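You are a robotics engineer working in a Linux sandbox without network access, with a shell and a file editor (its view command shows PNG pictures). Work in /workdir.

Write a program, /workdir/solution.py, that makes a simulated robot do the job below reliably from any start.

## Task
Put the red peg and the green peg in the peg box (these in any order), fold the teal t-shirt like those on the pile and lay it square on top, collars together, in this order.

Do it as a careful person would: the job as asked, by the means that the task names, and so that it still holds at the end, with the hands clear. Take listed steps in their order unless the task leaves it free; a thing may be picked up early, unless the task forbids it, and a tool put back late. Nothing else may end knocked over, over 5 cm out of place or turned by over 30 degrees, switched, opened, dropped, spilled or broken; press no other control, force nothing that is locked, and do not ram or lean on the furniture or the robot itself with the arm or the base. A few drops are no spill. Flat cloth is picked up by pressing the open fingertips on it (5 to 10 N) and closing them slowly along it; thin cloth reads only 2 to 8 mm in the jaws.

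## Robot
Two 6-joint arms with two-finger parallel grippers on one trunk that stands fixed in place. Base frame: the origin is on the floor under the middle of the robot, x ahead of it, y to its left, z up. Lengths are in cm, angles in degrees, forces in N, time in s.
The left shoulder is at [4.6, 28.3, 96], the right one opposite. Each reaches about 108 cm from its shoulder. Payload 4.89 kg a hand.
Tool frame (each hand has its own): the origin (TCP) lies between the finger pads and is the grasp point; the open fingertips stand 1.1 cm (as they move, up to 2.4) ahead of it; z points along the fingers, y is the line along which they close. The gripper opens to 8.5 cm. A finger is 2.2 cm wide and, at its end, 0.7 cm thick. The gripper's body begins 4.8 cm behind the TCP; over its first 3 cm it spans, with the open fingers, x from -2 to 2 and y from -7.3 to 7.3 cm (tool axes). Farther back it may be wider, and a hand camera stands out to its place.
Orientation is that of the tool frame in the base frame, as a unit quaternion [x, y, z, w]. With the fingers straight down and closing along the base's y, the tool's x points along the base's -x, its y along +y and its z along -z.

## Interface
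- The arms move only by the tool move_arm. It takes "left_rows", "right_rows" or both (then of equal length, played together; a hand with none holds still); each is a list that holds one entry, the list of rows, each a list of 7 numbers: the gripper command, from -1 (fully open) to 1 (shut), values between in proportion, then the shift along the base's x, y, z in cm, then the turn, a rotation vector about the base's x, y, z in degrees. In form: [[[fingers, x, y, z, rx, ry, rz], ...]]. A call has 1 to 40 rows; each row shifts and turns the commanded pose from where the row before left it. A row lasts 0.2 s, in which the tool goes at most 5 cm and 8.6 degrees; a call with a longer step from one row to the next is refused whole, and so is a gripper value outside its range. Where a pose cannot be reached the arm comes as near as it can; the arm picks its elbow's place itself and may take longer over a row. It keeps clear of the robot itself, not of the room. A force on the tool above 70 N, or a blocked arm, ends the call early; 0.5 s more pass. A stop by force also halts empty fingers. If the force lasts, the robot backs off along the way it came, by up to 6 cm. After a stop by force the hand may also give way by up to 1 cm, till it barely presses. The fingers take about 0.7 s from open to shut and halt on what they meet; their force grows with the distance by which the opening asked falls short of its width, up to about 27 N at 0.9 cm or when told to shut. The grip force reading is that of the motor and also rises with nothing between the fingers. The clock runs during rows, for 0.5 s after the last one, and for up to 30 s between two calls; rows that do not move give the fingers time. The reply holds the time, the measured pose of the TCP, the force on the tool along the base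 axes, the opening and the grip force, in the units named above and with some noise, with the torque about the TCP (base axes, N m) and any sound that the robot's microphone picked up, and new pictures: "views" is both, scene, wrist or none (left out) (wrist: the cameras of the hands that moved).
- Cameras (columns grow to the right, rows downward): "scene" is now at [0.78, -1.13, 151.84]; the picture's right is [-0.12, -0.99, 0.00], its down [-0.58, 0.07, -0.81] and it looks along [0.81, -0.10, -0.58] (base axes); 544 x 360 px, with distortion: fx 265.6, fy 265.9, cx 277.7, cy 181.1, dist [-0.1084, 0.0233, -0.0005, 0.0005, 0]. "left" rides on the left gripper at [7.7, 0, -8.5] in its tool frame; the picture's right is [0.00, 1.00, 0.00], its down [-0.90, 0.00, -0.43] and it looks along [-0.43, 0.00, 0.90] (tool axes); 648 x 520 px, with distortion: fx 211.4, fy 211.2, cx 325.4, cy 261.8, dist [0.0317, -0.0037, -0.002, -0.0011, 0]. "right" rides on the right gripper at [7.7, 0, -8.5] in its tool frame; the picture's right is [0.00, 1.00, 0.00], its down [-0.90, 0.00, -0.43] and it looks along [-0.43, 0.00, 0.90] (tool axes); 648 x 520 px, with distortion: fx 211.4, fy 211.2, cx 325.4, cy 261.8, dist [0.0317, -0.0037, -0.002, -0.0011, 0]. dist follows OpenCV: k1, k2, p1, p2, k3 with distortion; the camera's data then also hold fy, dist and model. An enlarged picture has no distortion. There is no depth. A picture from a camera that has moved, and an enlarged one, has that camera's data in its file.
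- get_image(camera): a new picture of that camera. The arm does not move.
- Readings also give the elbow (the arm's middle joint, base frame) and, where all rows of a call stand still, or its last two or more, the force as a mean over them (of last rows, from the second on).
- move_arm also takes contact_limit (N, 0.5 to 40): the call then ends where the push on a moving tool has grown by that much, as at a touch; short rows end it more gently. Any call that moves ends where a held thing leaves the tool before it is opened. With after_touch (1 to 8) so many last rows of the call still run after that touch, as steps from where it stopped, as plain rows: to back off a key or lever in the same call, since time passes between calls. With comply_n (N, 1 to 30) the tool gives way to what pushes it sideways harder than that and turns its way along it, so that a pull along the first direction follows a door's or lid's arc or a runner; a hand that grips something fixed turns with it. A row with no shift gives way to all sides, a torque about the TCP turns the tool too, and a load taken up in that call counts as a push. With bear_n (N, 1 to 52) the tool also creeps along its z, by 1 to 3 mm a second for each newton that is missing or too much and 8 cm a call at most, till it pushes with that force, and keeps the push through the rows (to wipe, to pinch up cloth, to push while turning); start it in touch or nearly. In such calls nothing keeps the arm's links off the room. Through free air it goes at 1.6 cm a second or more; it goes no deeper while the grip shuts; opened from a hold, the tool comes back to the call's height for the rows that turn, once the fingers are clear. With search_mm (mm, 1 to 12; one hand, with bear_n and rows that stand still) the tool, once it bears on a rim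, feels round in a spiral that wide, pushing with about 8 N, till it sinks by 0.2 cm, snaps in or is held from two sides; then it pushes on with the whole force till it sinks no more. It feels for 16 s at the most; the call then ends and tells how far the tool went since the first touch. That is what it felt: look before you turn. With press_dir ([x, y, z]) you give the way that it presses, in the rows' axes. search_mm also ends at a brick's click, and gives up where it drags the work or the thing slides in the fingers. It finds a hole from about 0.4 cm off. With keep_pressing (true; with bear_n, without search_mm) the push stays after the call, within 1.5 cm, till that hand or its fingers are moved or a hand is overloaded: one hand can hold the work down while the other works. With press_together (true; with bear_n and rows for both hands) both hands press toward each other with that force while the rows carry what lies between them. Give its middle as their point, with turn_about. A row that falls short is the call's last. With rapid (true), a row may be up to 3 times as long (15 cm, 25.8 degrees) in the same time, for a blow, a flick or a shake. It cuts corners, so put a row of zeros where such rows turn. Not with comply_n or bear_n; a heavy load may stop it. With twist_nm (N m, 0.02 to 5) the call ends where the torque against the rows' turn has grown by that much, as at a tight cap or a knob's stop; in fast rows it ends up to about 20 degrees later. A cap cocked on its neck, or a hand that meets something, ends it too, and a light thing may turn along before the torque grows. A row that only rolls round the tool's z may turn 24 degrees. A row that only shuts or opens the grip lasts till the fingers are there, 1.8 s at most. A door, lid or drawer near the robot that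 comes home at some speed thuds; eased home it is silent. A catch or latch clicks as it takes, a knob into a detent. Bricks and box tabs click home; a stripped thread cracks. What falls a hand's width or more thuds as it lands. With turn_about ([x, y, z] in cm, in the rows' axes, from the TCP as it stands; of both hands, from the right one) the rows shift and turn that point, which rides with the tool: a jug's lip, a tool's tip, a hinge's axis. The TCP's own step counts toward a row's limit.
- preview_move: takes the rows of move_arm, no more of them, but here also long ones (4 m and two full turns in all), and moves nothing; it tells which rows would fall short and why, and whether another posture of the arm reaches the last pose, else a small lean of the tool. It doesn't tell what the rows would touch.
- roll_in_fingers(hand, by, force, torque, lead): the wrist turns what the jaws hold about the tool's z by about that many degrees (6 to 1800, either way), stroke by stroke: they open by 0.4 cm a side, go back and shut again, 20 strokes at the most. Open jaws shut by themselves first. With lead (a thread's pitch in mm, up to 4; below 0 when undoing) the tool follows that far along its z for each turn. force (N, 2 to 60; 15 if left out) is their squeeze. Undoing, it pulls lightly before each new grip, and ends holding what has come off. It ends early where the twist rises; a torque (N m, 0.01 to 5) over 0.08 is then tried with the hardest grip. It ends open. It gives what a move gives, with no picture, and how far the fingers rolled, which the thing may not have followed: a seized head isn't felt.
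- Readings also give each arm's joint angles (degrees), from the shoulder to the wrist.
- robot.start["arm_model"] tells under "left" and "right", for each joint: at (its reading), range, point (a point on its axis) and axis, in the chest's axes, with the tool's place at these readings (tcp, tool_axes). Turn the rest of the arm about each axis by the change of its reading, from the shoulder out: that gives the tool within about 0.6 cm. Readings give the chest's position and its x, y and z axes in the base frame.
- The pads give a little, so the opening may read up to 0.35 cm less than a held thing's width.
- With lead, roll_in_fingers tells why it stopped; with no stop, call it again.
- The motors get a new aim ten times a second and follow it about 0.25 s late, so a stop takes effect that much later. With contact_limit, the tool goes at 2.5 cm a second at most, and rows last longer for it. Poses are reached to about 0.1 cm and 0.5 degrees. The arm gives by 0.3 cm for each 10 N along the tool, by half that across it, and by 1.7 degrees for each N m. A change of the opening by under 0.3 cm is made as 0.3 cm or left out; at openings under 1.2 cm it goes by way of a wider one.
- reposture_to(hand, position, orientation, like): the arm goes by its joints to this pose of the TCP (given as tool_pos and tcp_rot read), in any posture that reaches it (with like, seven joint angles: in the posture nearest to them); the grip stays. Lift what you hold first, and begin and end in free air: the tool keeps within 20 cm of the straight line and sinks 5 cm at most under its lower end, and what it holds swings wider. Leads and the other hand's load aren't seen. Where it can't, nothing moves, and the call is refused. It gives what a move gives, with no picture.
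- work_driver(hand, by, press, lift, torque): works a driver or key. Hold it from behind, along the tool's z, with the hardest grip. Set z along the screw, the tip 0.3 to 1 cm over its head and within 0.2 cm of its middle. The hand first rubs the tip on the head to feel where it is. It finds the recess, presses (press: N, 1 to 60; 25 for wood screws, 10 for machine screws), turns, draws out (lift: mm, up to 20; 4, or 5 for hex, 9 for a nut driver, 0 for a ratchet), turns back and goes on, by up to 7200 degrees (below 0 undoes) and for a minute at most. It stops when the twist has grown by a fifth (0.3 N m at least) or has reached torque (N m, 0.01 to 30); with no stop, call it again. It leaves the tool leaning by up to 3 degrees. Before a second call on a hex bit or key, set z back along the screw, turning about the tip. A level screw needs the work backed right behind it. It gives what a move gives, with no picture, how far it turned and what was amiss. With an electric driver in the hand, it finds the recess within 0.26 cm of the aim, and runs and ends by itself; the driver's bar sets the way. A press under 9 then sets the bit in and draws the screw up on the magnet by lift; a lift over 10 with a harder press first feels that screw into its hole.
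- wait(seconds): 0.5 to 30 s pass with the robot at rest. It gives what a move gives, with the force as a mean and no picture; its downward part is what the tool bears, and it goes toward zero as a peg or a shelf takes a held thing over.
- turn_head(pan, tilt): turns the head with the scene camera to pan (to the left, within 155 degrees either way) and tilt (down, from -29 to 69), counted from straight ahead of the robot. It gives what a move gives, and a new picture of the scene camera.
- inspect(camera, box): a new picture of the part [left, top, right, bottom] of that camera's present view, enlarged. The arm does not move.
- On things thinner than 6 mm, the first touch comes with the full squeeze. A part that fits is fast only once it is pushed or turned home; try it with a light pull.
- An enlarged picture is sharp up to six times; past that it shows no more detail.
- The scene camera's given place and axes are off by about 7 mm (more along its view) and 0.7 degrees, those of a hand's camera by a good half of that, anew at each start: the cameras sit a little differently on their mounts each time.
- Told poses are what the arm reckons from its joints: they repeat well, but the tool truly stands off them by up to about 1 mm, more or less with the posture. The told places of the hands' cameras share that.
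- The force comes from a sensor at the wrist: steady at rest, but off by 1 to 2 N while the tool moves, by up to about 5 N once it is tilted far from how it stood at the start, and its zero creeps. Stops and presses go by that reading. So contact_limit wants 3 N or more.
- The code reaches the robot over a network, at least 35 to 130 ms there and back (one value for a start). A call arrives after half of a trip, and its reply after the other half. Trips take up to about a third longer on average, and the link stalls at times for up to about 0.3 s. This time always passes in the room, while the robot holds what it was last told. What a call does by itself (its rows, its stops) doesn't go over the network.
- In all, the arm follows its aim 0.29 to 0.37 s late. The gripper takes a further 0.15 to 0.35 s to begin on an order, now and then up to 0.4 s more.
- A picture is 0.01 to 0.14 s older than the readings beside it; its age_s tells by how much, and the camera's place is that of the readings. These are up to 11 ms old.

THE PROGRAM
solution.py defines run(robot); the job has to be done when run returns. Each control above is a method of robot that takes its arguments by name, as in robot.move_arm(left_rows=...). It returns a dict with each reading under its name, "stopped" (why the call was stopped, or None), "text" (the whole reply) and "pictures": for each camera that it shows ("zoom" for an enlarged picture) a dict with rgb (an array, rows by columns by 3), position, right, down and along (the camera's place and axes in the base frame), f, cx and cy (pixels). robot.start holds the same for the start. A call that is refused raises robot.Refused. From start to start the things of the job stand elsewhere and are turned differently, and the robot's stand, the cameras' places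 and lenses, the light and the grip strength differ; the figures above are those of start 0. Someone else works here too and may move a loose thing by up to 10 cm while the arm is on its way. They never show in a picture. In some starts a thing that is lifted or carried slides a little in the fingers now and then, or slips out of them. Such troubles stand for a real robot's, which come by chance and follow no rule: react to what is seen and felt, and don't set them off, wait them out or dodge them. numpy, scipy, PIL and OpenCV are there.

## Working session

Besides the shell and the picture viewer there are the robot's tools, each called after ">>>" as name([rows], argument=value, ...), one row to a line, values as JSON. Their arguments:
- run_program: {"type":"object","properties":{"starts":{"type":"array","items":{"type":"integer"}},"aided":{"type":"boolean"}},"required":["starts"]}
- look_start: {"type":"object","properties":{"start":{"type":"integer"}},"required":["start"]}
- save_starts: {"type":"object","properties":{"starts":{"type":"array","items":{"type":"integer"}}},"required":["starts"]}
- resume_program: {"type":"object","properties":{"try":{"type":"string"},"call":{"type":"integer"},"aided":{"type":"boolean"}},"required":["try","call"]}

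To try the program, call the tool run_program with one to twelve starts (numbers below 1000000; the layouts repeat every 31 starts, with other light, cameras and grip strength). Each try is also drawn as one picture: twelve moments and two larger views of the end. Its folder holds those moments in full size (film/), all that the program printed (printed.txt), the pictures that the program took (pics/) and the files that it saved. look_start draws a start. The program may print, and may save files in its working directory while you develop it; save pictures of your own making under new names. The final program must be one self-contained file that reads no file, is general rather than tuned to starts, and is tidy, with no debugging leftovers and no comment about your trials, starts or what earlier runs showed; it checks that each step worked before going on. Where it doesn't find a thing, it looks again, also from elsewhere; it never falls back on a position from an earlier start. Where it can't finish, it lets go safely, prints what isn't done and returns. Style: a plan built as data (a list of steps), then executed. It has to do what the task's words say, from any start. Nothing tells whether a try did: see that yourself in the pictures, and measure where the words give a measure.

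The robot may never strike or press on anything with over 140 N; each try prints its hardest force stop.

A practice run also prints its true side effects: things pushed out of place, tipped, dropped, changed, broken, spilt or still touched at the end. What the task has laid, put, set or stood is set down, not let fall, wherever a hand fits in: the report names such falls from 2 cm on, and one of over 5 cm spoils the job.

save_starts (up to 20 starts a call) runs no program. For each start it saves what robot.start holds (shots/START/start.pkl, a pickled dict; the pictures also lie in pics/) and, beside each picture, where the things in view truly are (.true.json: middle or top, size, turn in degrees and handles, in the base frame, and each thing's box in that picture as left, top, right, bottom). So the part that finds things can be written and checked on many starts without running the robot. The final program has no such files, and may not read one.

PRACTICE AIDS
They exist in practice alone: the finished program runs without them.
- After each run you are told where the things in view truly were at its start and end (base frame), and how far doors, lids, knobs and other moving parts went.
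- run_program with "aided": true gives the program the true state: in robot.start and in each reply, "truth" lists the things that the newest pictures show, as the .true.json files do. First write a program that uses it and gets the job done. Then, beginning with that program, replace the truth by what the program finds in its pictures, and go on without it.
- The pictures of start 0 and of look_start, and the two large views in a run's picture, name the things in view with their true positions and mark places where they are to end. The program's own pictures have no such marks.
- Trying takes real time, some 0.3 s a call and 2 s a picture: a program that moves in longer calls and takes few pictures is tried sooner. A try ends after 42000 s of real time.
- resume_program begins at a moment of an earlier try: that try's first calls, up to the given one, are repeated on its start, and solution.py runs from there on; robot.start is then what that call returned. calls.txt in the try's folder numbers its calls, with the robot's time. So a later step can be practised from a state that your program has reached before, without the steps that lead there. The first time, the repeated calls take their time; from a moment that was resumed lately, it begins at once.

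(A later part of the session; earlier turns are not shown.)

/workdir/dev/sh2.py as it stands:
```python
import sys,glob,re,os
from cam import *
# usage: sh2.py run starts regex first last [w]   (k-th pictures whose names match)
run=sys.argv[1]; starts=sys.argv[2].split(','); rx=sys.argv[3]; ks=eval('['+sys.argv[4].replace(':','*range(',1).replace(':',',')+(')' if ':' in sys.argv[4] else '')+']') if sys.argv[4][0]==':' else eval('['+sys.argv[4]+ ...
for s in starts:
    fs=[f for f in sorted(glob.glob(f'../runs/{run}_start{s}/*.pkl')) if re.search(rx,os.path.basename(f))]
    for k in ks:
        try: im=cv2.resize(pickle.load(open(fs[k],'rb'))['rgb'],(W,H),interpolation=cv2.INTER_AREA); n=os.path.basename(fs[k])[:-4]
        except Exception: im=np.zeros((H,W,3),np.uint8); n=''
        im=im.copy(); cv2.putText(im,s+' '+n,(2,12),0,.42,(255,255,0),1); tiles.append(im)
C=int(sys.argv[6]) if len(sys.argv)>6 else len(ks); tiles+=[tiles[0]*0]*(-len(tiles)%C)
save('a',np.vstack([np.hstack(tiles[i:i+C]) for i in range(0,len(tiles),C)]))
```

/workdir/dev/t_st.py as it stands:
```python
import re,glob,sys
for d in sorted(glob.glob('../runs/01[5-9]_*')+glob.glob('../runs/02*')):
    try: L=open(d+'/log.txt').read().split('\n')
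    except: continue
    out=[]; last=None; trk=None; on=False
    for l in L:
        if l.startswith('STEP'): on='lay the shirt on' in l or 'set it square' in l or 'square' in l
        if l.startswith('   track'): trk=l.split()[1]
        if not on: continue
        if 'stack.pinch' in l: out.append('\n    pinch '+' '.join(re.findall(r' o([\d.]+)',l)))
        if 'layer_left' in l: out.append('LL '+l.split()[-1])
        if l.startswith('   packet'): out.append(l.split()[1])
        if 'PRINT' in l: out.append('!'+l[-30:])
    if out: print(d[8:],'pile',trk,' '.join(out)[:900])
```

```bash
cd /workdir/dev; ls ../runs | tail -8; grep -v "ZOOM\|PIC" ../runs/020_start27/log.txt | sed -n '/STEP make room/,$p' | cut -c1-200 | head -120
```

```text
018_start24
018_start6
020_start20
020_start23
020_start26
020_start27
020_start30
020_start32
STEP make room for folding call 45
   see box R([73.5,48.6],33,12.9x10.9) 
   see pile R([94.7,-18.5],-16,23.2x21.3) 
   see pile R([94.7,-18.5],-16,23.2x21.3) 
   fit (F([94.5,-18.3],-18),0.67)
   track R([94.5,-18.3],-18,23.2x21.3) 
   drag (R([94.5,-18.3],-18,23.2x21.3),F([94.7,-39.7],-16),6.20)
55 drag.touch n14 t71.2 r342 r[94.3,-18.4,81.5] F[-0.0,-1.0,0.0] o8.02 stopped in row 7 (right hand): the force on the tool changed by as much as was asked; the commanded  
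   touch 80.09
56 slide_pile.drag n17 t75.3 r397 r[94.5,-39.6,81.2] F[-0.0,4.0,5.0] o8.16  
   fit (F([94.7,-39.2],-14),0.62)
   track R([94.7,-39.2],-14,23.2x21.3) 
   lane F([63.1,0.8],-0) 42.70 (24.19,21.52)
STEP spread the shirt call 58
   loose_end ('left', 90)
62 pinch.press n4 t83.1 r611 l[85.3,24.3,76.6] F[-1.0,0.0,4.0] o3.23  
63 pinch.press n2 t84.2 r727 l[85.4,24.3,76.6] F[-1.0,0.0,6.0] o3.23  
64 take_corner.pinch n7 t88.3 r1139 l[85.3,24.3,78.0] F[0.0,-0.0,-0.0] o0.27  
65 spread.trail n30 t95.0 r1684 l[78.1,22.8,111.5] F[0.0,0.0,-0.0] o0.27  
70 pinch.press n4 t100.5 r2127 r[80.2,-4.4,76.6] F[-1.0,1.0,6.0] o3.23  
71 take_corner.pinch n7 t108.0 r2724 r[80.2,-4.4,78.0] F[0.0,-0.0,0.0] o0.00  
72 take_corner.pinch n4 t109.5 r2843 r[80.2,-4.5,76.9] F[0.0,0.0,2.0] o4.73  
PRINT spread the shirt: a hand caught too little cloth
73 let_go n3 t110.9 r2931 l[86.7,12.9,111.4] F[-0.0,0.0,-1.0] o0.27  
75 let_go n7 t124.5 r3446 l[87.0,12.8,79.5] F[-0.0,0.0,1.0] o0.27  
77 let_go n4 t126.0 r3532 l[87.0,12.8,79.0] F[1.0,-0.0,1.0] o5.58  
STEP spread the shirt call 77
   loose_end ('right', -135)
81 pinch.press n4 t133.2 r3663 r[72.6,-2.2,76.5] F[-1.0,-1.0,5.0] o3.23  
82 pinch.press n2 t134.3 r3718 r[72.6,-2.2,76.5] F[-2.0,-1.0,6.0] o3.23  
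83 take_corner.pinch n7 t142.2 r4136 r[72.6,-2.2,77.9] F[-0.0,-1.0,0.0] o0.37  
84 take_loose_end.trail n31 t149.1 r4373 r[78.1,-21.3,111.5] F[0.0,-0.0,0.0] o0.24  
89 pinch.press n4 t154.6 r4589 l[76.3,4.5,76.5] F[0.0,1.0,3.0] o3.23  
90 pinch.press n2 t155.6 r4625 l[76.2,4.4,76.5] F[0.0,-0.0,5.0] o3.26  
91 take_corner.pinch n7 t159.1 r4748 l[76.2,4.5,77.9] F[0.0,-0.0,-0.0] o0.37  
92 spread.take_loose_end n14 t162.6 r4865 l[77.8,8.9,118.5] F[0.0,0.0,-1.0] o0.37 r[78.1,-13.2,97.7] F[-0.0,-0.0,1.0] o7.04  
95 spread.trail n25 t170.5 r5117 l[78.0,22.8,111.5] F[0.0,-0.0,-1.0] o0.37  
100 pinch.press n4 t176.1 r5294 r[72.3,-4.5,76.7] F[-1.0,-1.0,8.0] o3.23  
101 take_corner.pinch n7 t179.1 r5423 r[72.3,-4.5,78.0] F[-0.0,-1.0,-0.0] o0.31  
102 spread.lay_stretched n22 t184.2 r5641 l[65.0,25.7,113.4] F[-0.0,-3.0,-0.0] o0.37 r[65.0,-24.2,113.4] F[0.0,2.0,0.0] o0.27  
104 spread.lay_stretched n20 t189.1 r5859 l[101.6,24.0,78.0] F[-0.0,-0.0,-1.0] o0.37 r[101.4,-19.5,78.4] F[-1.0,-0.0,1.0] o0.27  
106 spread.lay_stretched n3 t191.1 r5980 r[101.5,-19.5,78.1] F[-1.0,-0.0,1.0] o4.49  
   fit (F([85.4,-9.1],-147),0.71)
111 pinch.press n4 t198.0 r6293 r[95.5,-21.8,76.9] F[-1.0,-0.0,9.0] o3.23  
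112 pinch.press n2 t199.1 r6351 r[95.5,-21.7,77.0] F[-0.0,-0.0,8.0] o3.23  
113 take_corner.pinch n7 t206.7 r6730 r[95.4,-21.8,78.2] F[0.0,-1.0,0.0] o0.00  
114 take_corner.pinch n4 t208.2 r6798 r[95.6,-21.7,77.2] F[-0.0,-1.0,1.0] o4.69  
PRINT spread the shirt: a hand caught too little cloth
115 let_go n4 t209.7 r6850 l[101.3,13.1,84.2] F[-0.0,0.0,-2.0] o0.37  
117 let_go n2 t212.4 r6968 l[101.2,13.0,79.4] F[-0.0,0.0,-1.0] o0.37  
119 let_go n4 t214.6 r7083 l[101.4,12.9,78.9] F[0.0,1.0,0.0] o5.47  
STEP spread the shirt call 119
   loose_end ('right', -135)
123 pinch.press n4 t221.6 r7229 r[95.4,-18.8,76.6] F[-0.0,0.0,3.0] o3.23  
124 pinch.press n2 t222.7 r7271 r[95.4,-18.8,76.6] F[-2.0,-0.0,6.0] o3.23  
125 take_corner.pinch n7 t226.1 r7431 r[95.4,-18.8,78.0] F[1.0,0.0,-0.0] o0.44  
126 take_loose_end.trail n32 t233.2 r7676 r[78.1,-21.3,111.5] F[0.0,0.0,-0.0] o0.44  
131 pinch.press n4 t238.6 r7865 l[71.7,-5.8,76.6] F[-0.0,0.0,4.0] o3.20  
132 pinch.press n2 t239.7 r7921 l[71.7,-5.8,76.6] F[-0.0,1.0,5.0] o3.20  
133 take_corner.pinch n7 t242.8 r8076 l[71.7,-5.8,78.0] F[0.0,-0.0,0.0] o0.27  
134 spread.take_loose_end n15 t246.5 r8254 l[77.9,8.9,118.5] F[0.0,-0.0,-1.0] o0.27 r[78.1,-13.2,97.6] F[-0.0,-1.0,1.0] o7.04  
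137 spread.trail n24 t254.1 r8567 l[78.1,22.8,111.4] F[0.0,-0.0,-1.0] o0.27  
142 pinch.press n4 t259.7 r8820 r[82.6,-6.5,76.7] F[-0.0,-1.0,8.0] o3.26  
143 take_corner.pinch n7 t262.8 r8985 r[82.6,-6.5,78.0] F[-0.0,-1.0,0.0] o0.31  
144 spread.lay_stretched n18 t267.1 r9165 l[65.1,25.8,113.6] F[0.0,-2.0,-1.0] o0.27 r[65.0,-24.2,113.5] F[-0.0,0.0,0.0] o0.27  
146 spread.lay_stretched n20 t272.3 r9370 l[101.5,23.9,77.9] F[-0.0,0.0,-1.0] o0.27 r[101.4,-19.4,78.3] F[-1.0,-2.0,1.0] o0.27  
148 spread.lay_stretched n3 t274.3 r9457 r[101.5,-19.5,78.0] F[-1.0,-1.0,-0.0] o4.49  
   fit (F([88.9,-17.0],-141),0.60)
153 pinch.press n4 t281.1 r9763 r[98.0,-27.7,78.9] F[-3.0,-1.0,9.0] o4.35 stopped in row 4 (right hand): the held thing left the tool; the commanded pose is now the measured  
PRINT spread the shirt: stopped in row 4 (right hand): the held thing left the tool; the commanded pose is now the measured one
154 let_go n4 t283.6 r9879 l[101.2,13.1,84.3] F[-1.0,0.0,-1.0] o0.27  
156 let_go n2 t287.3 r10029 l[101.2,12.9,79.3] F[0.0,0.0,-1.0] o0.27  
158 let_go n4 t288.8 r10086 l[101.4,12.8,78.9] F[-0.0,0.0,-0.0] o5.58  
STEP spread the shirt call 158
   loose_end ('right', -135)
162 pinch.press n4 t297.4 r10230 r[98.1,-27.0,77.2] F[-1.0,0.0,16.0] o3.57  
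163 pinch.press n2 t298.7 r10263 r[98.1,-27.0,77.3] F[2.0,2.0,14.0] o3.47  
164 pinch.press n2 t299.8 r10288 r[98.1,-27.0,77.3] F[-0.0,2.0,11.0] o3.47  
165 take_corner.pinch n7 t316.4 r10860 r[98.0,-27.0,78.5] F[-0.0,0.0,-0.0] o0.00 stopped in row 7 (right hand): the held thing left the tool; the commanded pose is now the measured  
166 take_corner.pinch n4 t317.9 r10903 r[98.1,-27.0,77.6] F[0.0,-0.0,1.0] o4.76  
PRINT spread the shirt: a hand caught too little cloth
STEP spread the shirt call 166
   loose_end ('right', -135)
170 pinch.press n4 t324.1 r11028 r[98.1,-26.3,76.8] F[0.0,-0.0,4.0] o3.20  
171 pinch.press n2 t325.2 r11085 r[98.2,-26.3,76.7] F[-1.0,0.0,5.0] o3.20  
172 take_corner.pinch n7 t328.4 r11209 r[98.1,-26.3,78.0] F[1.0,-0.0,0.0] o0.31  
173 take_loose_end.trail n31 t335.4 r11418 r[78.1,-21.3,111.5] F[0.0,-0.0,-0.0] o0.27  
178 pinch.press n4 t340.8 r11580 l[75.0,5.7,76.7] F[-0.0,0.0,8.0] o3.20  
179 take_corner.pinch n7 t343.9 r11688 l[75.0,5.8,78.0] F[0.0,-0.0,-1.0] o0.41  
180 spread.take_loose_end n14 t347.4 r11783 l[77.9,8.8,118.5] F[0.0,0.0,-1.0] o0.41 r[78.0,-13.2,97.7] F[0.0,-0.0,0.0] o6.97  
183 spread.trail n27 t356.7 r11997 l[78.0,22.7,111.4] F[0.0,-1.0,-1.0] o0.37  
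188 pinch.press n4 t362.3 r12138 r[71.0,-1.4,76.6] F[-0.0,-1.0,5.0] o3.20  
189 take_corner.pinch n7 t365.6 r12232 r[71.0,-1.4,78.0] F[0.0,-1.0,-0.0] o0.27  
190 spread.lay_stretched n22 t371.3 r12403 l[65.1,25.8,113.4] F[0.0,-2.0,-1.0] o0.37 r[65.0,-24.2,113.4] F[1.0,2.0,-0.0] o0.24  
192 spread.lay_stretched n20 t376.4 r12561 l[101.5,23.8,78.0] F[-0.0,-0.0,-1.0] o0.37 r[101.4,-19.5,78.4] F[-1.0,-1.0,-0.0] o0.24  
194 spread.lay_stretched n3 t378.4 r12627 r[101.5,-19.5,78.1] F[-1.0,-1.0,-1.0] o4.56  
   fit (F([72.1,-5.0],-170),0.23)
198 spread n4 t382.9 r12766 l[101.6,23.9,77.5] F[0.0,1.0,-0.0] o5.58  
PRINT spread the shirt: the shirt lies face down
STEP spread the shirt call 198
   loose_end ('right', 135)
202 pinch.press n4 t390.3 r12839 r[70.8,12.0,76.5] F[-1.0,-1.0,5.0] o3.20  
203 pinch.press n2 t391.4 r12869 r[70.8,12.0,76.5] F[-1.0,-1.0,4.0] o3.20  
204 pinch.press n2 t392.4 r12901 r[70.8,12.0,76.5] F[-2.0,-2.0,6.0] o3.20  
205 take_corner.pinch n7 t395.2 r12987 r[70.7,12.0,77.8] F[1.0,-1.0,-0.0] o0.24  
206 take_loose_end.trail n29 t401.7 r13143 r[78.0,-21.2,111.5] F[0.0,-0.0,1.0] o0.24  
211 pinch.press n4 t408.0 r13301 l[81.6,4.5,76.5] F[-1.0,0.0,3.0] o3.20  
212 pinch.press n2 t409.1 r13338 l[81.6,4.5,76.5] F[-1.0,0.0,4.0] o3.20  
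213 take_corner.pinch n7 t413.1 r13506 l[81.7,4.4,77.9] F[0.0,0.0,-1.0] o0.24  
214 spread.take_loose_end n14 t416.6 r13612 l[77.9,8.9,118.5] F[-0.0,0.0,-1.0] o0.24 r[78.0,-13.2,97.6] F[1.0,-1.0,1.0] o7.00  
217 spread.trail n25 t424.6 r13796 l[78.1,22.7,111.4] F[-0.0,0.0,-1.0] o0.20  
222 pinch.press n4 t429.8 r13904 r[75.5,-7.1,76.6] F[-0.0,-1.0,5.0] o3.16  
223 take_corner.pinch n7 t433.1 r14001 r[75.5,-7.1,78.0] F[0.0,-1.0,-0.0] o0.27  
224 spread.lay_stretched n19 t437.6 r14162 l[65.1,25.8,113.5] F[0.0,-0.0,-1.0] o0.20 r[65.0,-24.3,113.5] F[0.0,-1.0,0.0] o0.24  
226 spread.lay_stretched n20 t442.4 r14320 l[101.6,23.8,77.9] F[-0.0,0.0,-1.0] o0.20 r[101.4,-19.3,78.4] F[-0.0,-1.0,-0.0] o0.24  
228 spread.lay_stretched n3 t443.7 r14363 r[101.5,-19.4,78.1] F[-1.0,-1.0,-1.0] o4.52  
   fit (F([76.4,7.5],160),0.70)
232 spread n4 t449.0 r14502 l[101.7,23.8,77.4] F[-0.0,0.0,-0.0] o5.58  
PRINT spread the shirt: the shirt does not lie flat
STEP spread the shirt call 232
```

```bash
cd /workdir/dev; rm -f ../tmp/a.png; python3 pv.py 020 20,23,26,27,30,32 -1 6; python3 t_st.py | grep -A3 "^020"
```

```text
020_start20 pile R([84.4,-32.6],-2,23.1x21.4) (R([73.5,6.2],-2,22.9x20.9),1.38) 
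    pinch 0.59 1.01 LL False (R([68.9,-19.0],1,23.0x21.3),1.36)
020_start23 pile R([86.5,-40.0],21,23.3x21.5) (R([77.2,-0.9],2,22.9x21.2),0.47) 
    pinch 0.81 0.67 LL False (R([71.9,-27.3],-0,22.4x20.9),0.28)
020_start26 pile R([82.5,-38.0],11,23.0x21.5) (R([78.1,-0.6],2,22.9x20.9),0.58) 
    pinch 0.85 0.78 LL False (R([72.1,-26.1],2,22.9x21.1),0.73)
020_start27 pile R([115.9,-25.6],-17,23.2x21.3) (R([78.3,1.5],-1,23.2x20.1),0.40) 
    pinch 0.82 0.85 LL False (R([74.5,-23.6],-1,23.0x20.4),0.48)
020_start30 pile R([85.3,-22.3],14,23.2x21.3) (R([73.7,7.2],-1,23.2x20.4),0.54) 
    pinch 0.56 0.68 LL False (R([68.8,-17.8],-2,23.3x20.7),0.44)
020_start32 pile R([90.7,-54.4],7,23.1x21.7) (R([84.5,4.5],-4,23.2x20.8),0.66) 
    pinch 0.65 0.68 LL False (R([74.9,-22.2],0,22.8x20.9),0.67)
```

View /workdir/tmp/a.png

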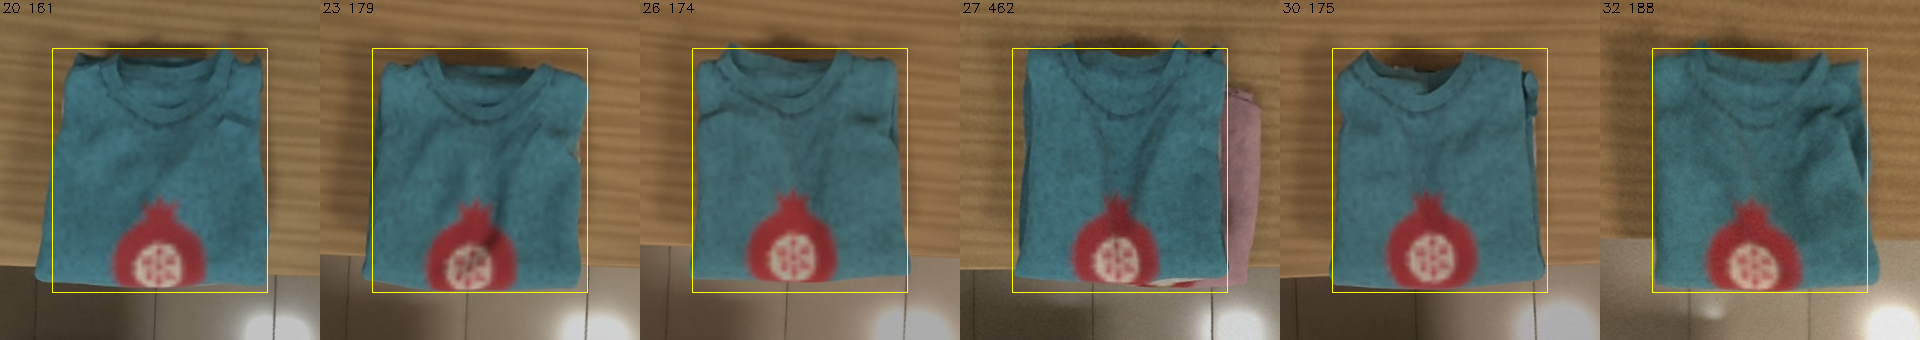

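```bash
cd /workdir/dev
grep -v "ZOOM\|PIC" ../runs/020_start27/log.txt | sed -n '/STEP bring the pile/,$p' | cut -c1-170 | head -90; for s in 20 23 26 30 32; do grep -o " r[0-9]* " ../runs/020_start$s/log.txt | tail -1; done;  grep -o " r[0-9]* " ../runs/020_start27/log.txt | tail -1
```

```text
STEP bring the pile within reach call 431
   fit (F([95.3,-41.7],-11),0.56)
   track R([95.3,-41.7],-11,23.2x21.3) 
   drag (R([95.3,-41.7],-11,23.2x21.3),F([73.0,-23.3],-0),6.01)
435 drag.touch n14 t848.2 r23811 r[95.1,-41.6,81.5] F[-0.0,-0.0,-0.0] o7.99 stopped in row 7 (right hand): the force on the tool changed by as much as was asked; the comm
   touch 80.13
436 slide_pile.drag n21 t853.1 r23861 r[73.0,-23.4,81.2] F[2.0,-3.0,5.0] o8.09  
   fit (F([73.6,-23.4],-2),0.45)
   track R([73.6,-23.4],-2,23.2x21.3) 
STEP lay the shirt on the pile call 438
   packet (R([78.3,1.5],-1,23.2x20.1),0.40)
442 pinch.press n4 t861.8 r23970 l[88.1,8.1,76.5] F[-0.0,0.0,4.0] o6.53 r[87.7,-5.7,76.5] F[-0.0,-1.0,4.0] o6.53  
443 pinch.press n2 t862.9 r24008 l[88.1,8.1,76.5] F[0.0,0.0,5.0] o6.53 r[87.7,-5.7,76.5] F[-1.0,-1.0,4.0] o6.53  
444 stack.pinch n10 t866.3 r24214 l[84.8,8.4,78.4] F[-0.0,-0.0,-1.0] o0.82 r[84.4,-5.8,78.4] F[-1.0,0.0,0.0] o0.85  
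445 stack n7 t868.4 r24311 l[77.7,8.8,85.4] F[-0.0,-0.0,-1.0] o0.82 r[77.4,-5.9,85.5] F[-0.0,0.0,-1.0] o0.82  
   layer_left False
449 stack n14 t872.1 r24461 l[60.6,-14.3,104.0] F[-0.0,-1.0,-1.0] o0.82 r[59.9,-29.9,104.3] F[-1.0,1.0,-1.0] o0.82  
451 stack n16 t876.0 r24672 l[81.3,-15.2,84.3] F[-1.0,-1.0,0.0] o0.82 r[80.7,-30.7,84.6] F[-2.0,0.0,1.0] o0.85  
453 stack.release n5 t877.8 r24757 l[83.1,-15.6,84.1] F[-0.0,-0.0,-1.0] o5.47 r[82.5,-30.7,84.4] F[-1.0,-1.0,0.0] o5.51  
457 stack.release n3 t879.3 r24838 l[86.3,-15.7,85.6] F[0.0,-0.0,-1.0] o5.47 r[85.7,-30.8,86.0] F[-1.0,-1.0,-0.0] o5.51  
STEP set it square call 460
   packet (R([74.5,-23.6],-1,23.0x20.4),0.48)
STEP push the pile back call 462
   fit (F([73.8,-23.2],-2),0.21)
   track R([73.8,-23.2],-2,23.2x21.3) 
466 restore_pile n21 t891.4 r25003 r[76.8,-18.2,76.4] F[-0.0,-0.0,-1.0] o7.55  
   fit (F([94.6,-16.9],-3),0.21)
   track R([94.6,-16.9],-3,23.2x21.3) 
470 restore_pile n9 t898.4 r25057 r[79.9,-6.7,76.4] F[-1.0,-1.0,-1.0] o7.48  
   fit (F([96.8,-17.2],-9),0.23)
   track R([96.8,-17.2],-9,23.2x21.3) 
474 restore_pile n8 t905.3 r25108 r[81.8,-6.9,76.4] F[-1.0,-0.0,-1.0] o7.48  
   fit (F([98.5,-17.7],-13),0.25)
   track R([98.5,-17.7],-13,23.2x21.3) 
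478 restore_pile n7 t912.1 r25161 r[83.6,-7.4,76.4] F[0.0,-1.0,-0.0] o7.51  
   fit (F([100.1,-18.4],-15),0.26)
   track R([100.1,-18.4],-15,23.2x21.3) 
482 restore_pile n7 t919.6 r25213 r[85.2,-8.1,76.4] F[0.0,-1.0,0.0] o7.48  
   fit (F([101.7,-19.2],-18),0.26)
   track R([101.7,-19.2],-18,23.2x21.3) 
486 restore_pile n7 t926.3 r25273 r[86.7,-8.9,76.4] F[-1.0,-0.0,-0.0] o7.51  
   fit (F([103.2,-20.0],-19),0.29)
   track R([103.2,-20.0],-19,23.2x21.3) 
490 restore_pile n7 t933.9 r25340 r[88.3,-9.6,76.5] F[-0.0,-1.0,-0.0] o7.55  
   fit (F([104.4,-20.9],-20),0.28)
   track R([104.4,-20.9],-20,23.2x21.3) 
494 restore_pile n7 t940.6 r25410 r[89.5,-10.6,76.4] F[0.0,-1.0,-1.0] o7.51  
PRINT push the pile back: the pile is not back in its place
STEP push the pile back call 494
   fit (F([105.7,-21.8],-21),0.29)
   track R([105.7,-21.8],-21,23.2x21.3) 
498 restore_pile n7 t947.1 r25474 r[90.8,-11.5,76.4] F[-0.0,-1.0,-0.0] o7.51  
   fit (F([106.9,-22.8],-21),0.28)
   track R([106.9,-22.8],-21,23.2x21.3) 
502 restore_pile n7 t953.8 r25543 r[88.8,-23.5,76.4] F[-1.0,-1.0,-0.0] o7.51  
   fit (F([108.6,-23.4],-19),0.30)
   track R([108.6,-23.4],-19,23.2x21.3) 
506 restore_pile n7 t960.4 r25602 r[90.4,-24.1,76.4] F[-0.0,-1.0,-0.0] o7.48  
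   fit (F([110.0,-23.9],-19),0.29)
   track R([110.0,-23.9],-19,23.2x21.3) 
510 restore_pile n7 t967.1 r25650 r[91.9,-24.6,76.5] F[0.0,-1.0,-1.0] o7.55  
   fit (F([111.4,-24.3],-18),0.34)
   track R([111.4,-24.3],-18,23.2x21.3) 
514 restore_pile n7 t973.5 r25699 r[93.2,-25.0,76.5] F[0.0,-1.0,-1.0] o7.51  
   fit (F([112.8,-24.8],-17),0.33)
   track R([112.8,-24.8],-17,23.2x21.3) 
518 restore_pile n7 t980.7 r25739 r[94.7,-25.6,76.3] F[0.0,-1.0,-0.0] o7.51  
   fit (F([114.2,-25.2],-17),0.35)
   track R([114.2,-25.2],-17,23.2x21.3) 
522 restore_pile n7 t987.0 r25783 r[96.0,-26.0,76.4] F[-1.0,-1.0,-1.0] o7.51  
   fit (F([115.9,-25.6],-17),0.37)
   track R([115.9,-25.6],-17,23.2x21.3) 
526 restore_pile n7 t993.5 r25824 r[97.8,-26.2,76.4] F[-1.0,-1.0,-1.0] o7.51  
PRINT push the pile back: the pile is not back in its place
STEP put the box back call 526
STEP take the hands clear call 526
PRINT Not done: push the pile back
 r9177 
 r10062 
 r9293 
 r8585 
 r9689 
 r25824 
```

```bash
cd /workdir/dev; ls ../runs/020_start27/*.pkl | xargs -n1 basename | tr '\n' ' ' | cut -c1-3000; rm -f ../tmp/a.png; python3 sh2.py 020 27 '^(066|068|074|079|109|152|160|168|195|196|197)_' 0,1,2,3,4,5,6,7 480 4
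```

```text
001_survey.pkl 002_survey.pkl 004_glance.pkl 005_glance.pkl 007_survey.pkl 011_find.pkl 013_find.pkl 015_take_peg.pkl 020_carry_peg.pkl 025_find.pkl 027_find.pkl 029_find.pkl 031_find.pkl 033_take_peg.pkl 038_carry_peg.pkl 043_find.pkl 045_find.pkl 047_find.pkl 049_find.pkl 051_find.pkl 053_track_pile.pkl 058_track_pile.pkl 060_take_loose_end.pkl 066_z_trail.pkl 068_trail.pkl 074_z_let_go.pkl 076_z_let_go.pkl 079_take_loose_end.pkl 085_z_trail.pkl 087_trail.pkl 093_z_take_loose_end.pkl 096_z_trail.pkl 098_trail.pkl 103_z_lay_stretched.pkl 105_z_lay_stretched.pkl 107_z_lay_stretched.pkl 109_see_hem.pkl 116_z_let_go.pkl 118_z_let_go.pkl 121_take_loose_end.pkl 127_z_trail.pkl 129_trail.pkl 135_z_take_loose_end.pkl 138_z_trail.pkl 140_trail.pkl 145_z_lay_stretched.pkl 147_z_lay_stretched.pkl 149_z_lay_stretched.pkl 151_see_hem.pkl 155_z_let_go.pkl 157_z_let_go.pkl 160_take_loose_end.pkl 168_take_loose_end.pkl 174_z_trail.pkl 176_trail.pkl 181_z_take_loose_end.pkl 184_z_trail.pkl 186_trail.pkl 191_z_lay_stretched.pkl 193_z_lay_stretched.pkl 195_z_lay_stretched.pkl 197_see_hem.pkl 200_take_loose_end.pkl 207_z_trail.pkl 209_trail.pkl 215_z_take_loose_end.pkl 218_z_trail.pkl 220_trail.pkl 225_z_lay_stretched.pkl 227_z_lay_stretched.pkl 229_z_lay_stretched.pkl 231_see_hem.pkl 234_take_loose_end.pkl 240_z_trail.pkl 242_trail.pkl 248_z_lay_stretched.pkl 250_z_lay_stretched.pkl 252_z_lay_stretched.pkl 254_see_hem.pkl 261_z_lay_stretched.pkl 263_z_lay_stretched.pkl 265_z_lay_stretched.pkl 267_see_hem.pkl 270_take_loose_end.pkl 276_z_trail.pkl 278_trail.pkl 283_z_lay_stretched.pkl 285_z_lay_stretched.pkl 287_z_lay_stretched.pkl 289_see_hem.pkl 295_z_lay_stretched.pkl 297_z_lay_stretched.pkl 299_z_lay_stretched.pkl 301_see_hem.pkl 304_take_loose_end.pkl 309_z_trail.pkl 311_trail.pkl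 317_z_take_loose_end.pkl 320_z_trail.pkl 322_trail.pkl 327_z_lay_stretched.pkl 329_z_lay_stretched.pkl 331_z_lay_stretched.pkl 333_see_hem.pkl 336_take_loose_end.pkl 342_z_trail.pkl 344_trail.pkl 349_z_lay_stretched.pkl 351_z_lay_stretched.pkl 353_z_lay_stretched.pkl 355_see_hem.pkl 361_z_lay_stretched.pkl 363_z_lay_stretched.pkl 365_z_lay_stretched.pkl 367_see_hem.pkl 370_see_hem.pkl 377_z_turn_over.pkl 379_z_turn_over.pkl 382_fit_shirt.pkl 388_z_fold_in.pkl 395_z_fold_in.pkl 397_fit_shirt.pkl 403_z_slide_on.pkl 405_fit_shirt.pkl 410_z_fold_in.pkl 415_z_fold_in.pkl 417_fit_shirt.pkl 419_fit_shirt.pkl 424_z_fold_half.pkl 425_lying_cloth.pkl 427_z_lay_collar.pkl 431_measure_packet.pkl 433_track_pile.pkl 438_track_pile.pkl 440_measure_packet.pkl 446_z_stack.pkl 447_lying_cloth.pkl 448_lying_cloth.pkl 450_z_stack.pkl 452_z_stack.pkl 454_hl_release.pkl 455_hr_release.pkl 456_z_release.pkl 458_hl_release.pkl 459_hr_release.pkl 460_z_release.pkl 462_measure_packet.pkl 464_track_pile.pkl 468_track_pile.pkl 472_track_pile.pkl 476_track_pile.pkl 480_track_pile.pkl 484_track_pile.pkl 488_track_pile.pkl 492_track_pile.pkl 496_track_pile.pkl 500_track_pile.pkl 504_track_pile.pkl 508_track_pile.
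```

View /workdir/tmp/a.png

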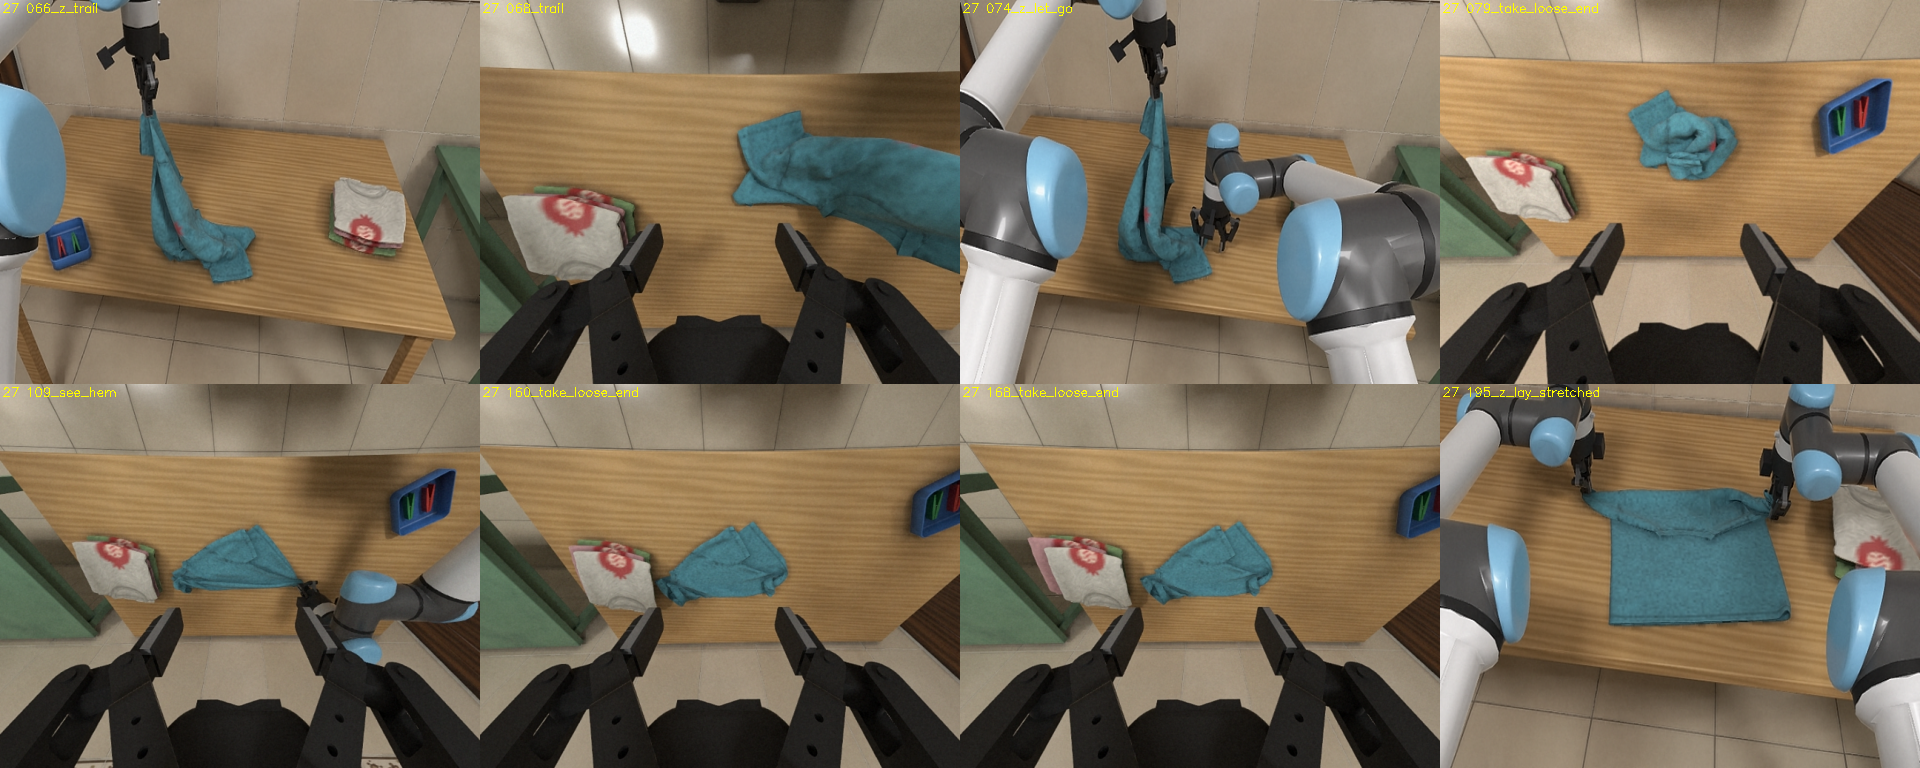

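```bash
cd /workdir/dev; rm -f ../tmp/a.png; python3 tv2.py 020 27 'see_hem|_[0-9]*trail.pkl|loose_end' "*range(48)" -3 52 -36 36 3 8 >/dev/null; ls ../runs/020_start27/*.pkl | xargs -n1 basename | grep -c 'see_hem\|trail\|loose_end'; python3 tv2.py 020 27 '^\d+_(see_hem|trail|take_loose_end)' "*range(40)" -3 52 -36 36 3 8; grep "loose_end (\|PRINT\|fit (" ../runs/020_start27/log.txt | sed -n '3,40p' | cut -c1-70 | paste - - -
```

```text
55
   loose_end ('left', 90)	PRINT spread the shirt: a hand caught too little cloth	   loose_end ('right', -135)
   fit (F([85.4,-9.1],-147),0.71)	PRINT spread the shirt: a hand caught too little cloth	   loose_end ('right', -135)
   fit (F([88.9,-17.0],-141),0.60)	PRINT spread the shirt: stopped in row 4 (right hand): the held thing 	   loose_end ('right', -135)
PRINT spread the shirt: a hand caught too little cloth	   loose_end ('right', -135)	   fit (F([72.1,-5.0],-170),0.23)
PRINT spread the shirt: the shirt lies face down	   loose_end ('right', 135)	   fit (F([76.4,7.5],160),0.70)
PRINT spread the shirt: the shirt does not lie flat	   loose_end ('left', 135)	   fit (F([79.5,-0.2],160),0.60)
   fit (F([77.8,-1.4],166),0.67)	PRINT spread the shirt: the shirt does not lie flat	   loose_end ('left', 135)
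   fit (F([71.7,1.7],168),0.73)	   fit (F([75.3,-2.4],-176),0.42)	PRINT spread the shirt: the shirt lies face down
   loose_end ('right', 135)	   fit (F([85.7,3.7],152),0.54)	PRINT spread the shirt: the shirt does not lie flat
   loose_end ('left', 135)	   fit (F([71.7,1.4],170),0.71)	   fit (F([67.6,-0.6],179),0.29)
   fit (F([67.3,-0.2],179),0.26)	   fit (F([60.1,0.2],0),0.18)	   fit (F([67.3,1.0],-1),0.27)
   fit (F([67.4,1.0],-2),0.30)	   fit (F([67.3,1.0],-1),0.30)	   fit (F([95.3,-41.7],-11),0.56)
   fit (F([73.6,-23.4],-2),0.45)	   fit (F([73.8,-23.2],-2),0.21)	
```

View /workdir/tmp/a.png

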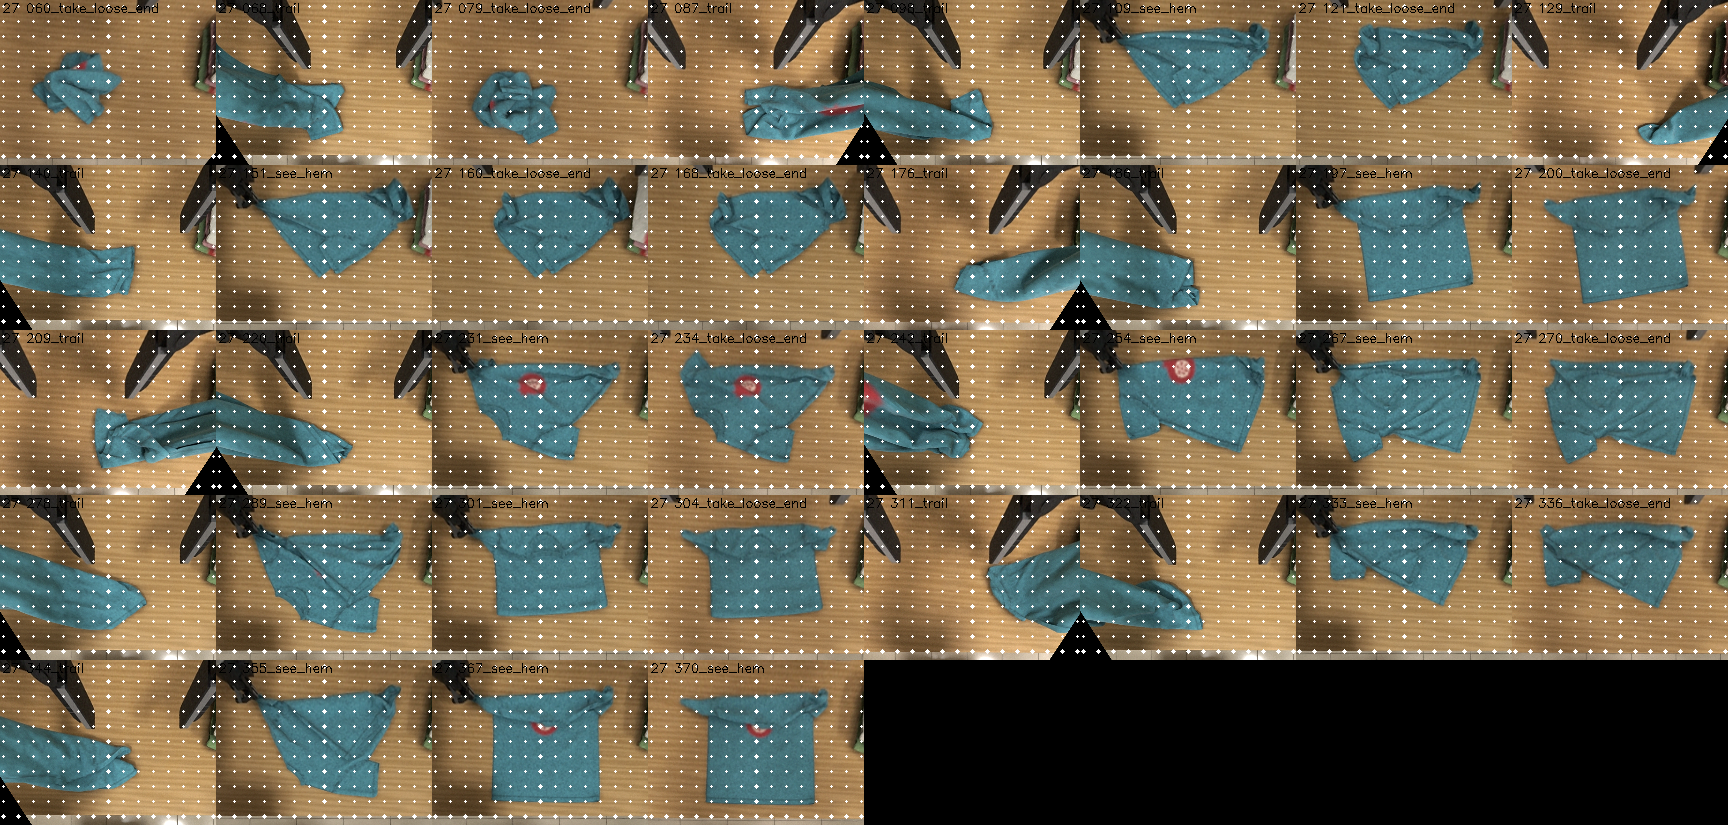

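```bash
cd /workdir/dev; for s in 20 23 26 30 32; do echo "== $s"; grep "PRINT\|widths\|fold_in (\|\.pinch n\|track R\|   lane" ../runs/020_start$s/log.txt | sed -E 's/ n[0-9]+ t[0-9.]+ r[0-9]+//; s/ F\[[^]]*\]//g; s/, /,/g' | cut -c1-130 | paste - - | cut -c1-230; done; grep -h "turn_over.pinch n[6-9]\|turn_over.pinch n1" ../runs/01[78]*/log.txt | grep -o " o[0-9.]*" | paste - - | tr '\n' ';'
```

```text
== 20
   lane F([58.1,5.9],0) 45.20 (24.00,21.45)	55 take_corner.pinch l[80.3,19.4,78.0] o0.27  
62 take_corner.pinch r[71.5,-0.5,78.0] o0.31  	78 turn_over.pinch l[64.8,14.5,77.8] o0.55 r[69.4,-15.9,77.8] o0.55  
   fold_in (1,44.20) edge 17.00	90 fold_in.pinch l[101.5,21.9,78.0] o0.39  
   fold_in (-1,44.20) edge 16.98	97 fold_in.pinch r[100.7,-10.3,78.1] o0.27  
   fold_in (1,17.00,0.00) edge 20.78	104 fold_in.pinch l[75.0,25.6,78.0] o0.39  
   fold_in (-1,17.00,0.00) edge 23.47	110 fold_in.pinch r[74.9,-16.7,77.9] o0.27  
   widths [(5,8.7,9.3),(12,10.0,10.0),(19,10.3,9.9),(25,11.2,9.8),(32,10.3,10.2),(44,8.4,9.8)]	   widths [(5,8.6,9.4),(12,9.7,10.0),(19,10.3,9.9),(25,11.0,9.8),(32,10.3,10.2),(44,8.5,9.8)]
119 fold_half.pinch l[63.1,13.9,78.3] o0.20 r[62.9,-1.8,78.3] o0.23  	   track R([85.2,-33.0],1,23.1x21.4) 
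   track R([68.4,-19.2],1,23.1x21.4) 	143 stack.pinch l[79.8,12.9,78.4] o0.59 r[79.3,-1.3,78.4] o1.01  
   track R([68.5,-19.1],0,23.1x21.4) 	   track R([83.9,-25.7],-1,23.1x21.4) 
   track R([84.4,-32.6],-2,23.1x21.4) 	PRINT Done.
== 23
   lane F([62.9,0.1],0) 42.70 (24.30,21.73)	55 take_corner.pinch l[85.0,14.4,77.8] o0.25  
63 take_corner.pinch r[80.9,-5.8,78.1] o0.28  	78 turn_over.pinch l[70.2,8.5,77.9] o0.36 r[74.7,-22.0,77.9] o0.25  
79 turn_over.pinch l[70.1,8.5,76.6] o5.57 r[74.8,-22.0,76.6] o5.57  	PRINT turn it face down: a hand caught too little cloth
85 turn_over.pinch l[69.0,8.2,77.9] o0.31 r[73.9,-22.2,77.9] o0.31  	   fold_in (1,44.20) edge 16.73
96 fold_in.pinch l[102.8,15.6,78.1] o0.28  	   fold_in (-1,44.20) edge 17.11
102 fold_in.pinch r[104.3,-16.3,78.1] o0.25  	   widths [(5,14.4,14.4),(12,21.6,20.1),(19,17.6,16.6),(25,12.6,11.4),(32,10.4,9.9),(44,8.4,10.2)]
   fold_in (1,17.00,3.16) edge 18.92	116 fold_in.pinch l[84.0,17.0,77.9] o0.39  
   fold_in (-1,17.00,2.70) edge 17.86	121 fold_in.pinch r[85.3,-17.7,77.9] o0.39  
   widths [(5,10.0,9.0),(12,10.0,9.3),(19,9.9,9.6),(25,10.0,10.0),(32,9.7,9.8),(44,8.6,9.7)]	   widths [(5,10.0,9.0),(12,9.9,9.3),(19,9.9,9.8),(25,9.9,10.0),(32,9.7,9.8),(44,8.5,9.8)]
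130 fold_half.pinch l[70.1,7.1,78.2] o0.00 r[70.7,-9.6,78.2] o0.17  	131 fold_half.pinch l[70.1,7.0,77.0] o5.49 r[70.9,-9.6,77.1] o5.52  
PRINT fold it in half: a hand caught too little cloth	   widths [(5,9.7,9.4),(12,10.0,9.6),(19,10.0,10.0),(25,10.2,10.3),(32,9.8,9.9),(44,8.3,10.1)]
136 fold_half.pinch l[70.0,6.9,78.2] o0.28 r[70.7,-9.9,78.2] o0.28  	   track R([87.3,-40.4],19,23.3x21.5) 
   track R([71.6,-27.5],1,23.3x21.5) 	161 stack.pinch l[82.9,6.6,78.3] o0.81 r[83.5,-8.4,78.4] o0.67  
   track R([71.7,-27.3],1,23.3x21.5) 	   track R([79.2,-41.0],14,23.3x21.5) 
   track R([85.7,-40.0],20,23.3x21.5) 	   track R([86.5,-40.0],21,23.3x21.5) 
PRINT Done.	
== 26
   track R([83.6,-37.8],14,23.0x21.5) 	   track R([83.8,-39.9],17,23.0x21.5) 
   lane F([63.3,-0.2],0) 42.70 (24.19,21.60)	64 take_corner.pinch l[85.3,14.3,77.9] o0.30  
71 take_corner.pinch r[75.8,-6.9,78.1] o0.30  	87 turn_over.pinch l[68.0,9.8,77.8] o0.33 r[71.6,-20.8,77.8] o0.33  
   fold_in (1,44.20) edge 16.96	98 fold_in.pinch l[105.1,15.8,78.1] o0.33  
   fold_in (-1,44.20) edge 17.06	105 fold_in.pinch r[105.7,-16.3,78.0] o0.18  
   widths [(5,13.9,14.4),(12,21.3,20.7),(19,18.0,17.3),(25,12.7,12.1),(32,10.5,10.5),(44,9.1,9.9)]	   fold_in (1,17.00,1.66) edge 19.27
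119 fold_in.pinch l[82.7,18.1,78.0] o0.37  	   fold_in (-1,17.00,1.86) edge 18.74
124 fold_in.pinch r[83.2,-18.0,78.0] o0.52  	   widths [(5,9.4,9.8),(12,9.8,9.7),(19,10.0,10.5),(25,10.5,10.5),(32,10.5,10.6),(44,9.5,9.5)]
   widths [(5,9.4,9.8),(12,9.8,9.6),(19,10.0,10.2),(25,10.5,10.5),(32,10.6,10.6),(44,9.5,9.5)]	134 fold_half.pinch l[68.7,7.6,78.2] o0.30 r[68.8,-9.3,78.2] o0.30  
   track R([83.7,-39.9],17,23.0x21.5) 	   track R([71.4,-26.2],1,23.0x21.5) 
156 stack.pinch l[84.3,6.9,78.4] o0.85 r[84.8,-7.8,78.4] o0.78  	   track R([71.5,-26.2],1,23.0x21.5) 
   track R([76.9,-37.9],8,23.0x21.5) 	   track R([82.5,-38.0],11,23.0x21.5) 
PRINT Done.	
== 30
   track R([84.8,-22.5],16,23.2x21.3) 	   track R([85.1,-31.7],21,23.2x21.3) 
   lane F([58.2,9.0],-0) 44.20 (24.14,21.49)	65 take_corner.pinch l[80.6,29.2,77.9] o0.23  
72 take_corner.pinch r[76.0,2.9,78.1] o0.29  	88 turn_over.pinch l[64.9,18.7,78.0] o0.40 r[67.9,-11.9,77.8] o0.36  
   fold_in (1,44.20) edge 16.92	100 fold_in.pinch l[100.6,24.2,78.0] o0.40  
   fold_in (-1,44.20) edge 17.09	107 fold_in.pinch r[99.9,-7.9,78.0] o0.20  
   widths [(5,13.4,14.5),(12,20.8,20.5),(19,17.4,18.6),(25,12.1,10.9),(32,9.8,10.7),(44,8.4,9.9)]	   fold_in (1,17.00,2.49) edge 18.70
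120 fold_in.pinch l[78.8,26.2,78.0] o0.44  	   fold_in (-1,17.00,2.77) edge 20.78
126 fold_in.pinch r[79.3,-11.3,78.0] o0.29  	   widths [(5,9.2,8.8),(12,9.3,9.5),(19,9.4,9.9),(25,9.7,10.0),(32,10.3,10.2),(44,9.1,9.2)]
   widths [(5,9.2,8.8),(12,9.3,9.5),(19,9.4,9.9),(25,9.7,10.0),(32,10.3,10.2),(44,9.2,9.2)]	136 fold_half.pinch l[64.1,15.2,78.1] o0.33 r[64.4,-0.5,78.2] o0.36  
   track R([85.1,-31.8],21,23.2x21.3) 	   track R([68.7,-18.1],-4,23.2x21.3) 
157 stack.pinch l[80.0,14.0,78.5] o0.56 r[79.7,-0.0,78.5] o0.68  	   track R([68.9,-18.1],-4,23.2x21.3) 
   track R([83.6,-22.4],11,23.2x21.3) 	   track R([85.3,-22.3],14,23.2x21.3) 
PRINT Done.	
== 32
   lane F([68.6,5.5],-1) 35.20 (24.34,21.72)	77 take_corner.pinch l[90.2,-1.0,78.1] o0.31  
84 take_corner.pinch r[82.7,0.3,78.0] o0.23  	100 turn_over.pinch l[74.6,14.5,77.8] o0.65 r[78.0,-16.1,77.8] o0.29  
   fold_in (1,44.20) edge 16.99	111 fold_in.pinch l[103.7,20.6,78.2] o0.31  
   fold_in (-1,44.20) edge 17.27	118 fold_in.pinch r[101.1,-11.7,78.0] o0.23  
   widths [(5,14.0,14.0),(12,18.9,19.4),(19,16.2,16.4),(25,12.0,11.8),(32,10.2,10.8),(44,8.4,10.2)]	   fold_in (1,17.00,2.98) edge 17.06
131 fold_in.pinch l[88.1,20.9,78.0] o0.65  	   fold_in (-1,17.00,2.36) edge 17.60
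136 fold_in.pinch r[87.2,-11.9,78.0] o0.39  	   widths [(5,10.2,9.3),(12,9.8,9.7),(19,9.9,10.3),(25,10.2,10.2),(32,10.3,10.3),(44,9.0,9.7)]
   widths [(5,10.2,9.3),(12,9.8,9.7),(19,9.9,10.3),(25,10.2,10.2),(32,10.3,10.2),(44,9.0,9.5)]	146 fold_half.pinch l[73.4,13.2,78.2] o0.31 r[73.2,-4.1,78.2] o0.16  
   track R([91.0,-54.9],7,23.1x21.7) 	   track R([74.6,-22.1],-2,23.1x21.7) 
170 stack.pinch l[91.6,11.9,78.4] o0.65 r[90.6,-3.5,78.4] o0.68  	   track R([74.8,-22.0],-2,23.1x21.7) 
   track R([87.5,-54.1],-1,23.1x21.7) 	   track R([90.7,-54.4],7,23.1x21.7) 
PRINT Done.	
 o0.36	 o0.28; o0.48	 o0.32; o0.40	 o0.35; o0.32	 o0.32; o0.36	 o0.28; o0.37	 o0.31; o0.36	 o0.31; o0.31	 o0.29; o0.35	 o0.33; o0.56	 o0.24; o0.32	 o0.24; o0.36	 o0.28; o0.37	 o0.37;
```

```bash
cd /workdir/dev; rm -f ../tmp/a.png; python3 tv2.py 020 20,23,26,30,32 '^\d+_(fit_shirt|measure_packet)' "0,1,2,3,-4,-3" -6 58 -26 26 5 6
```

```text
(no output)
```

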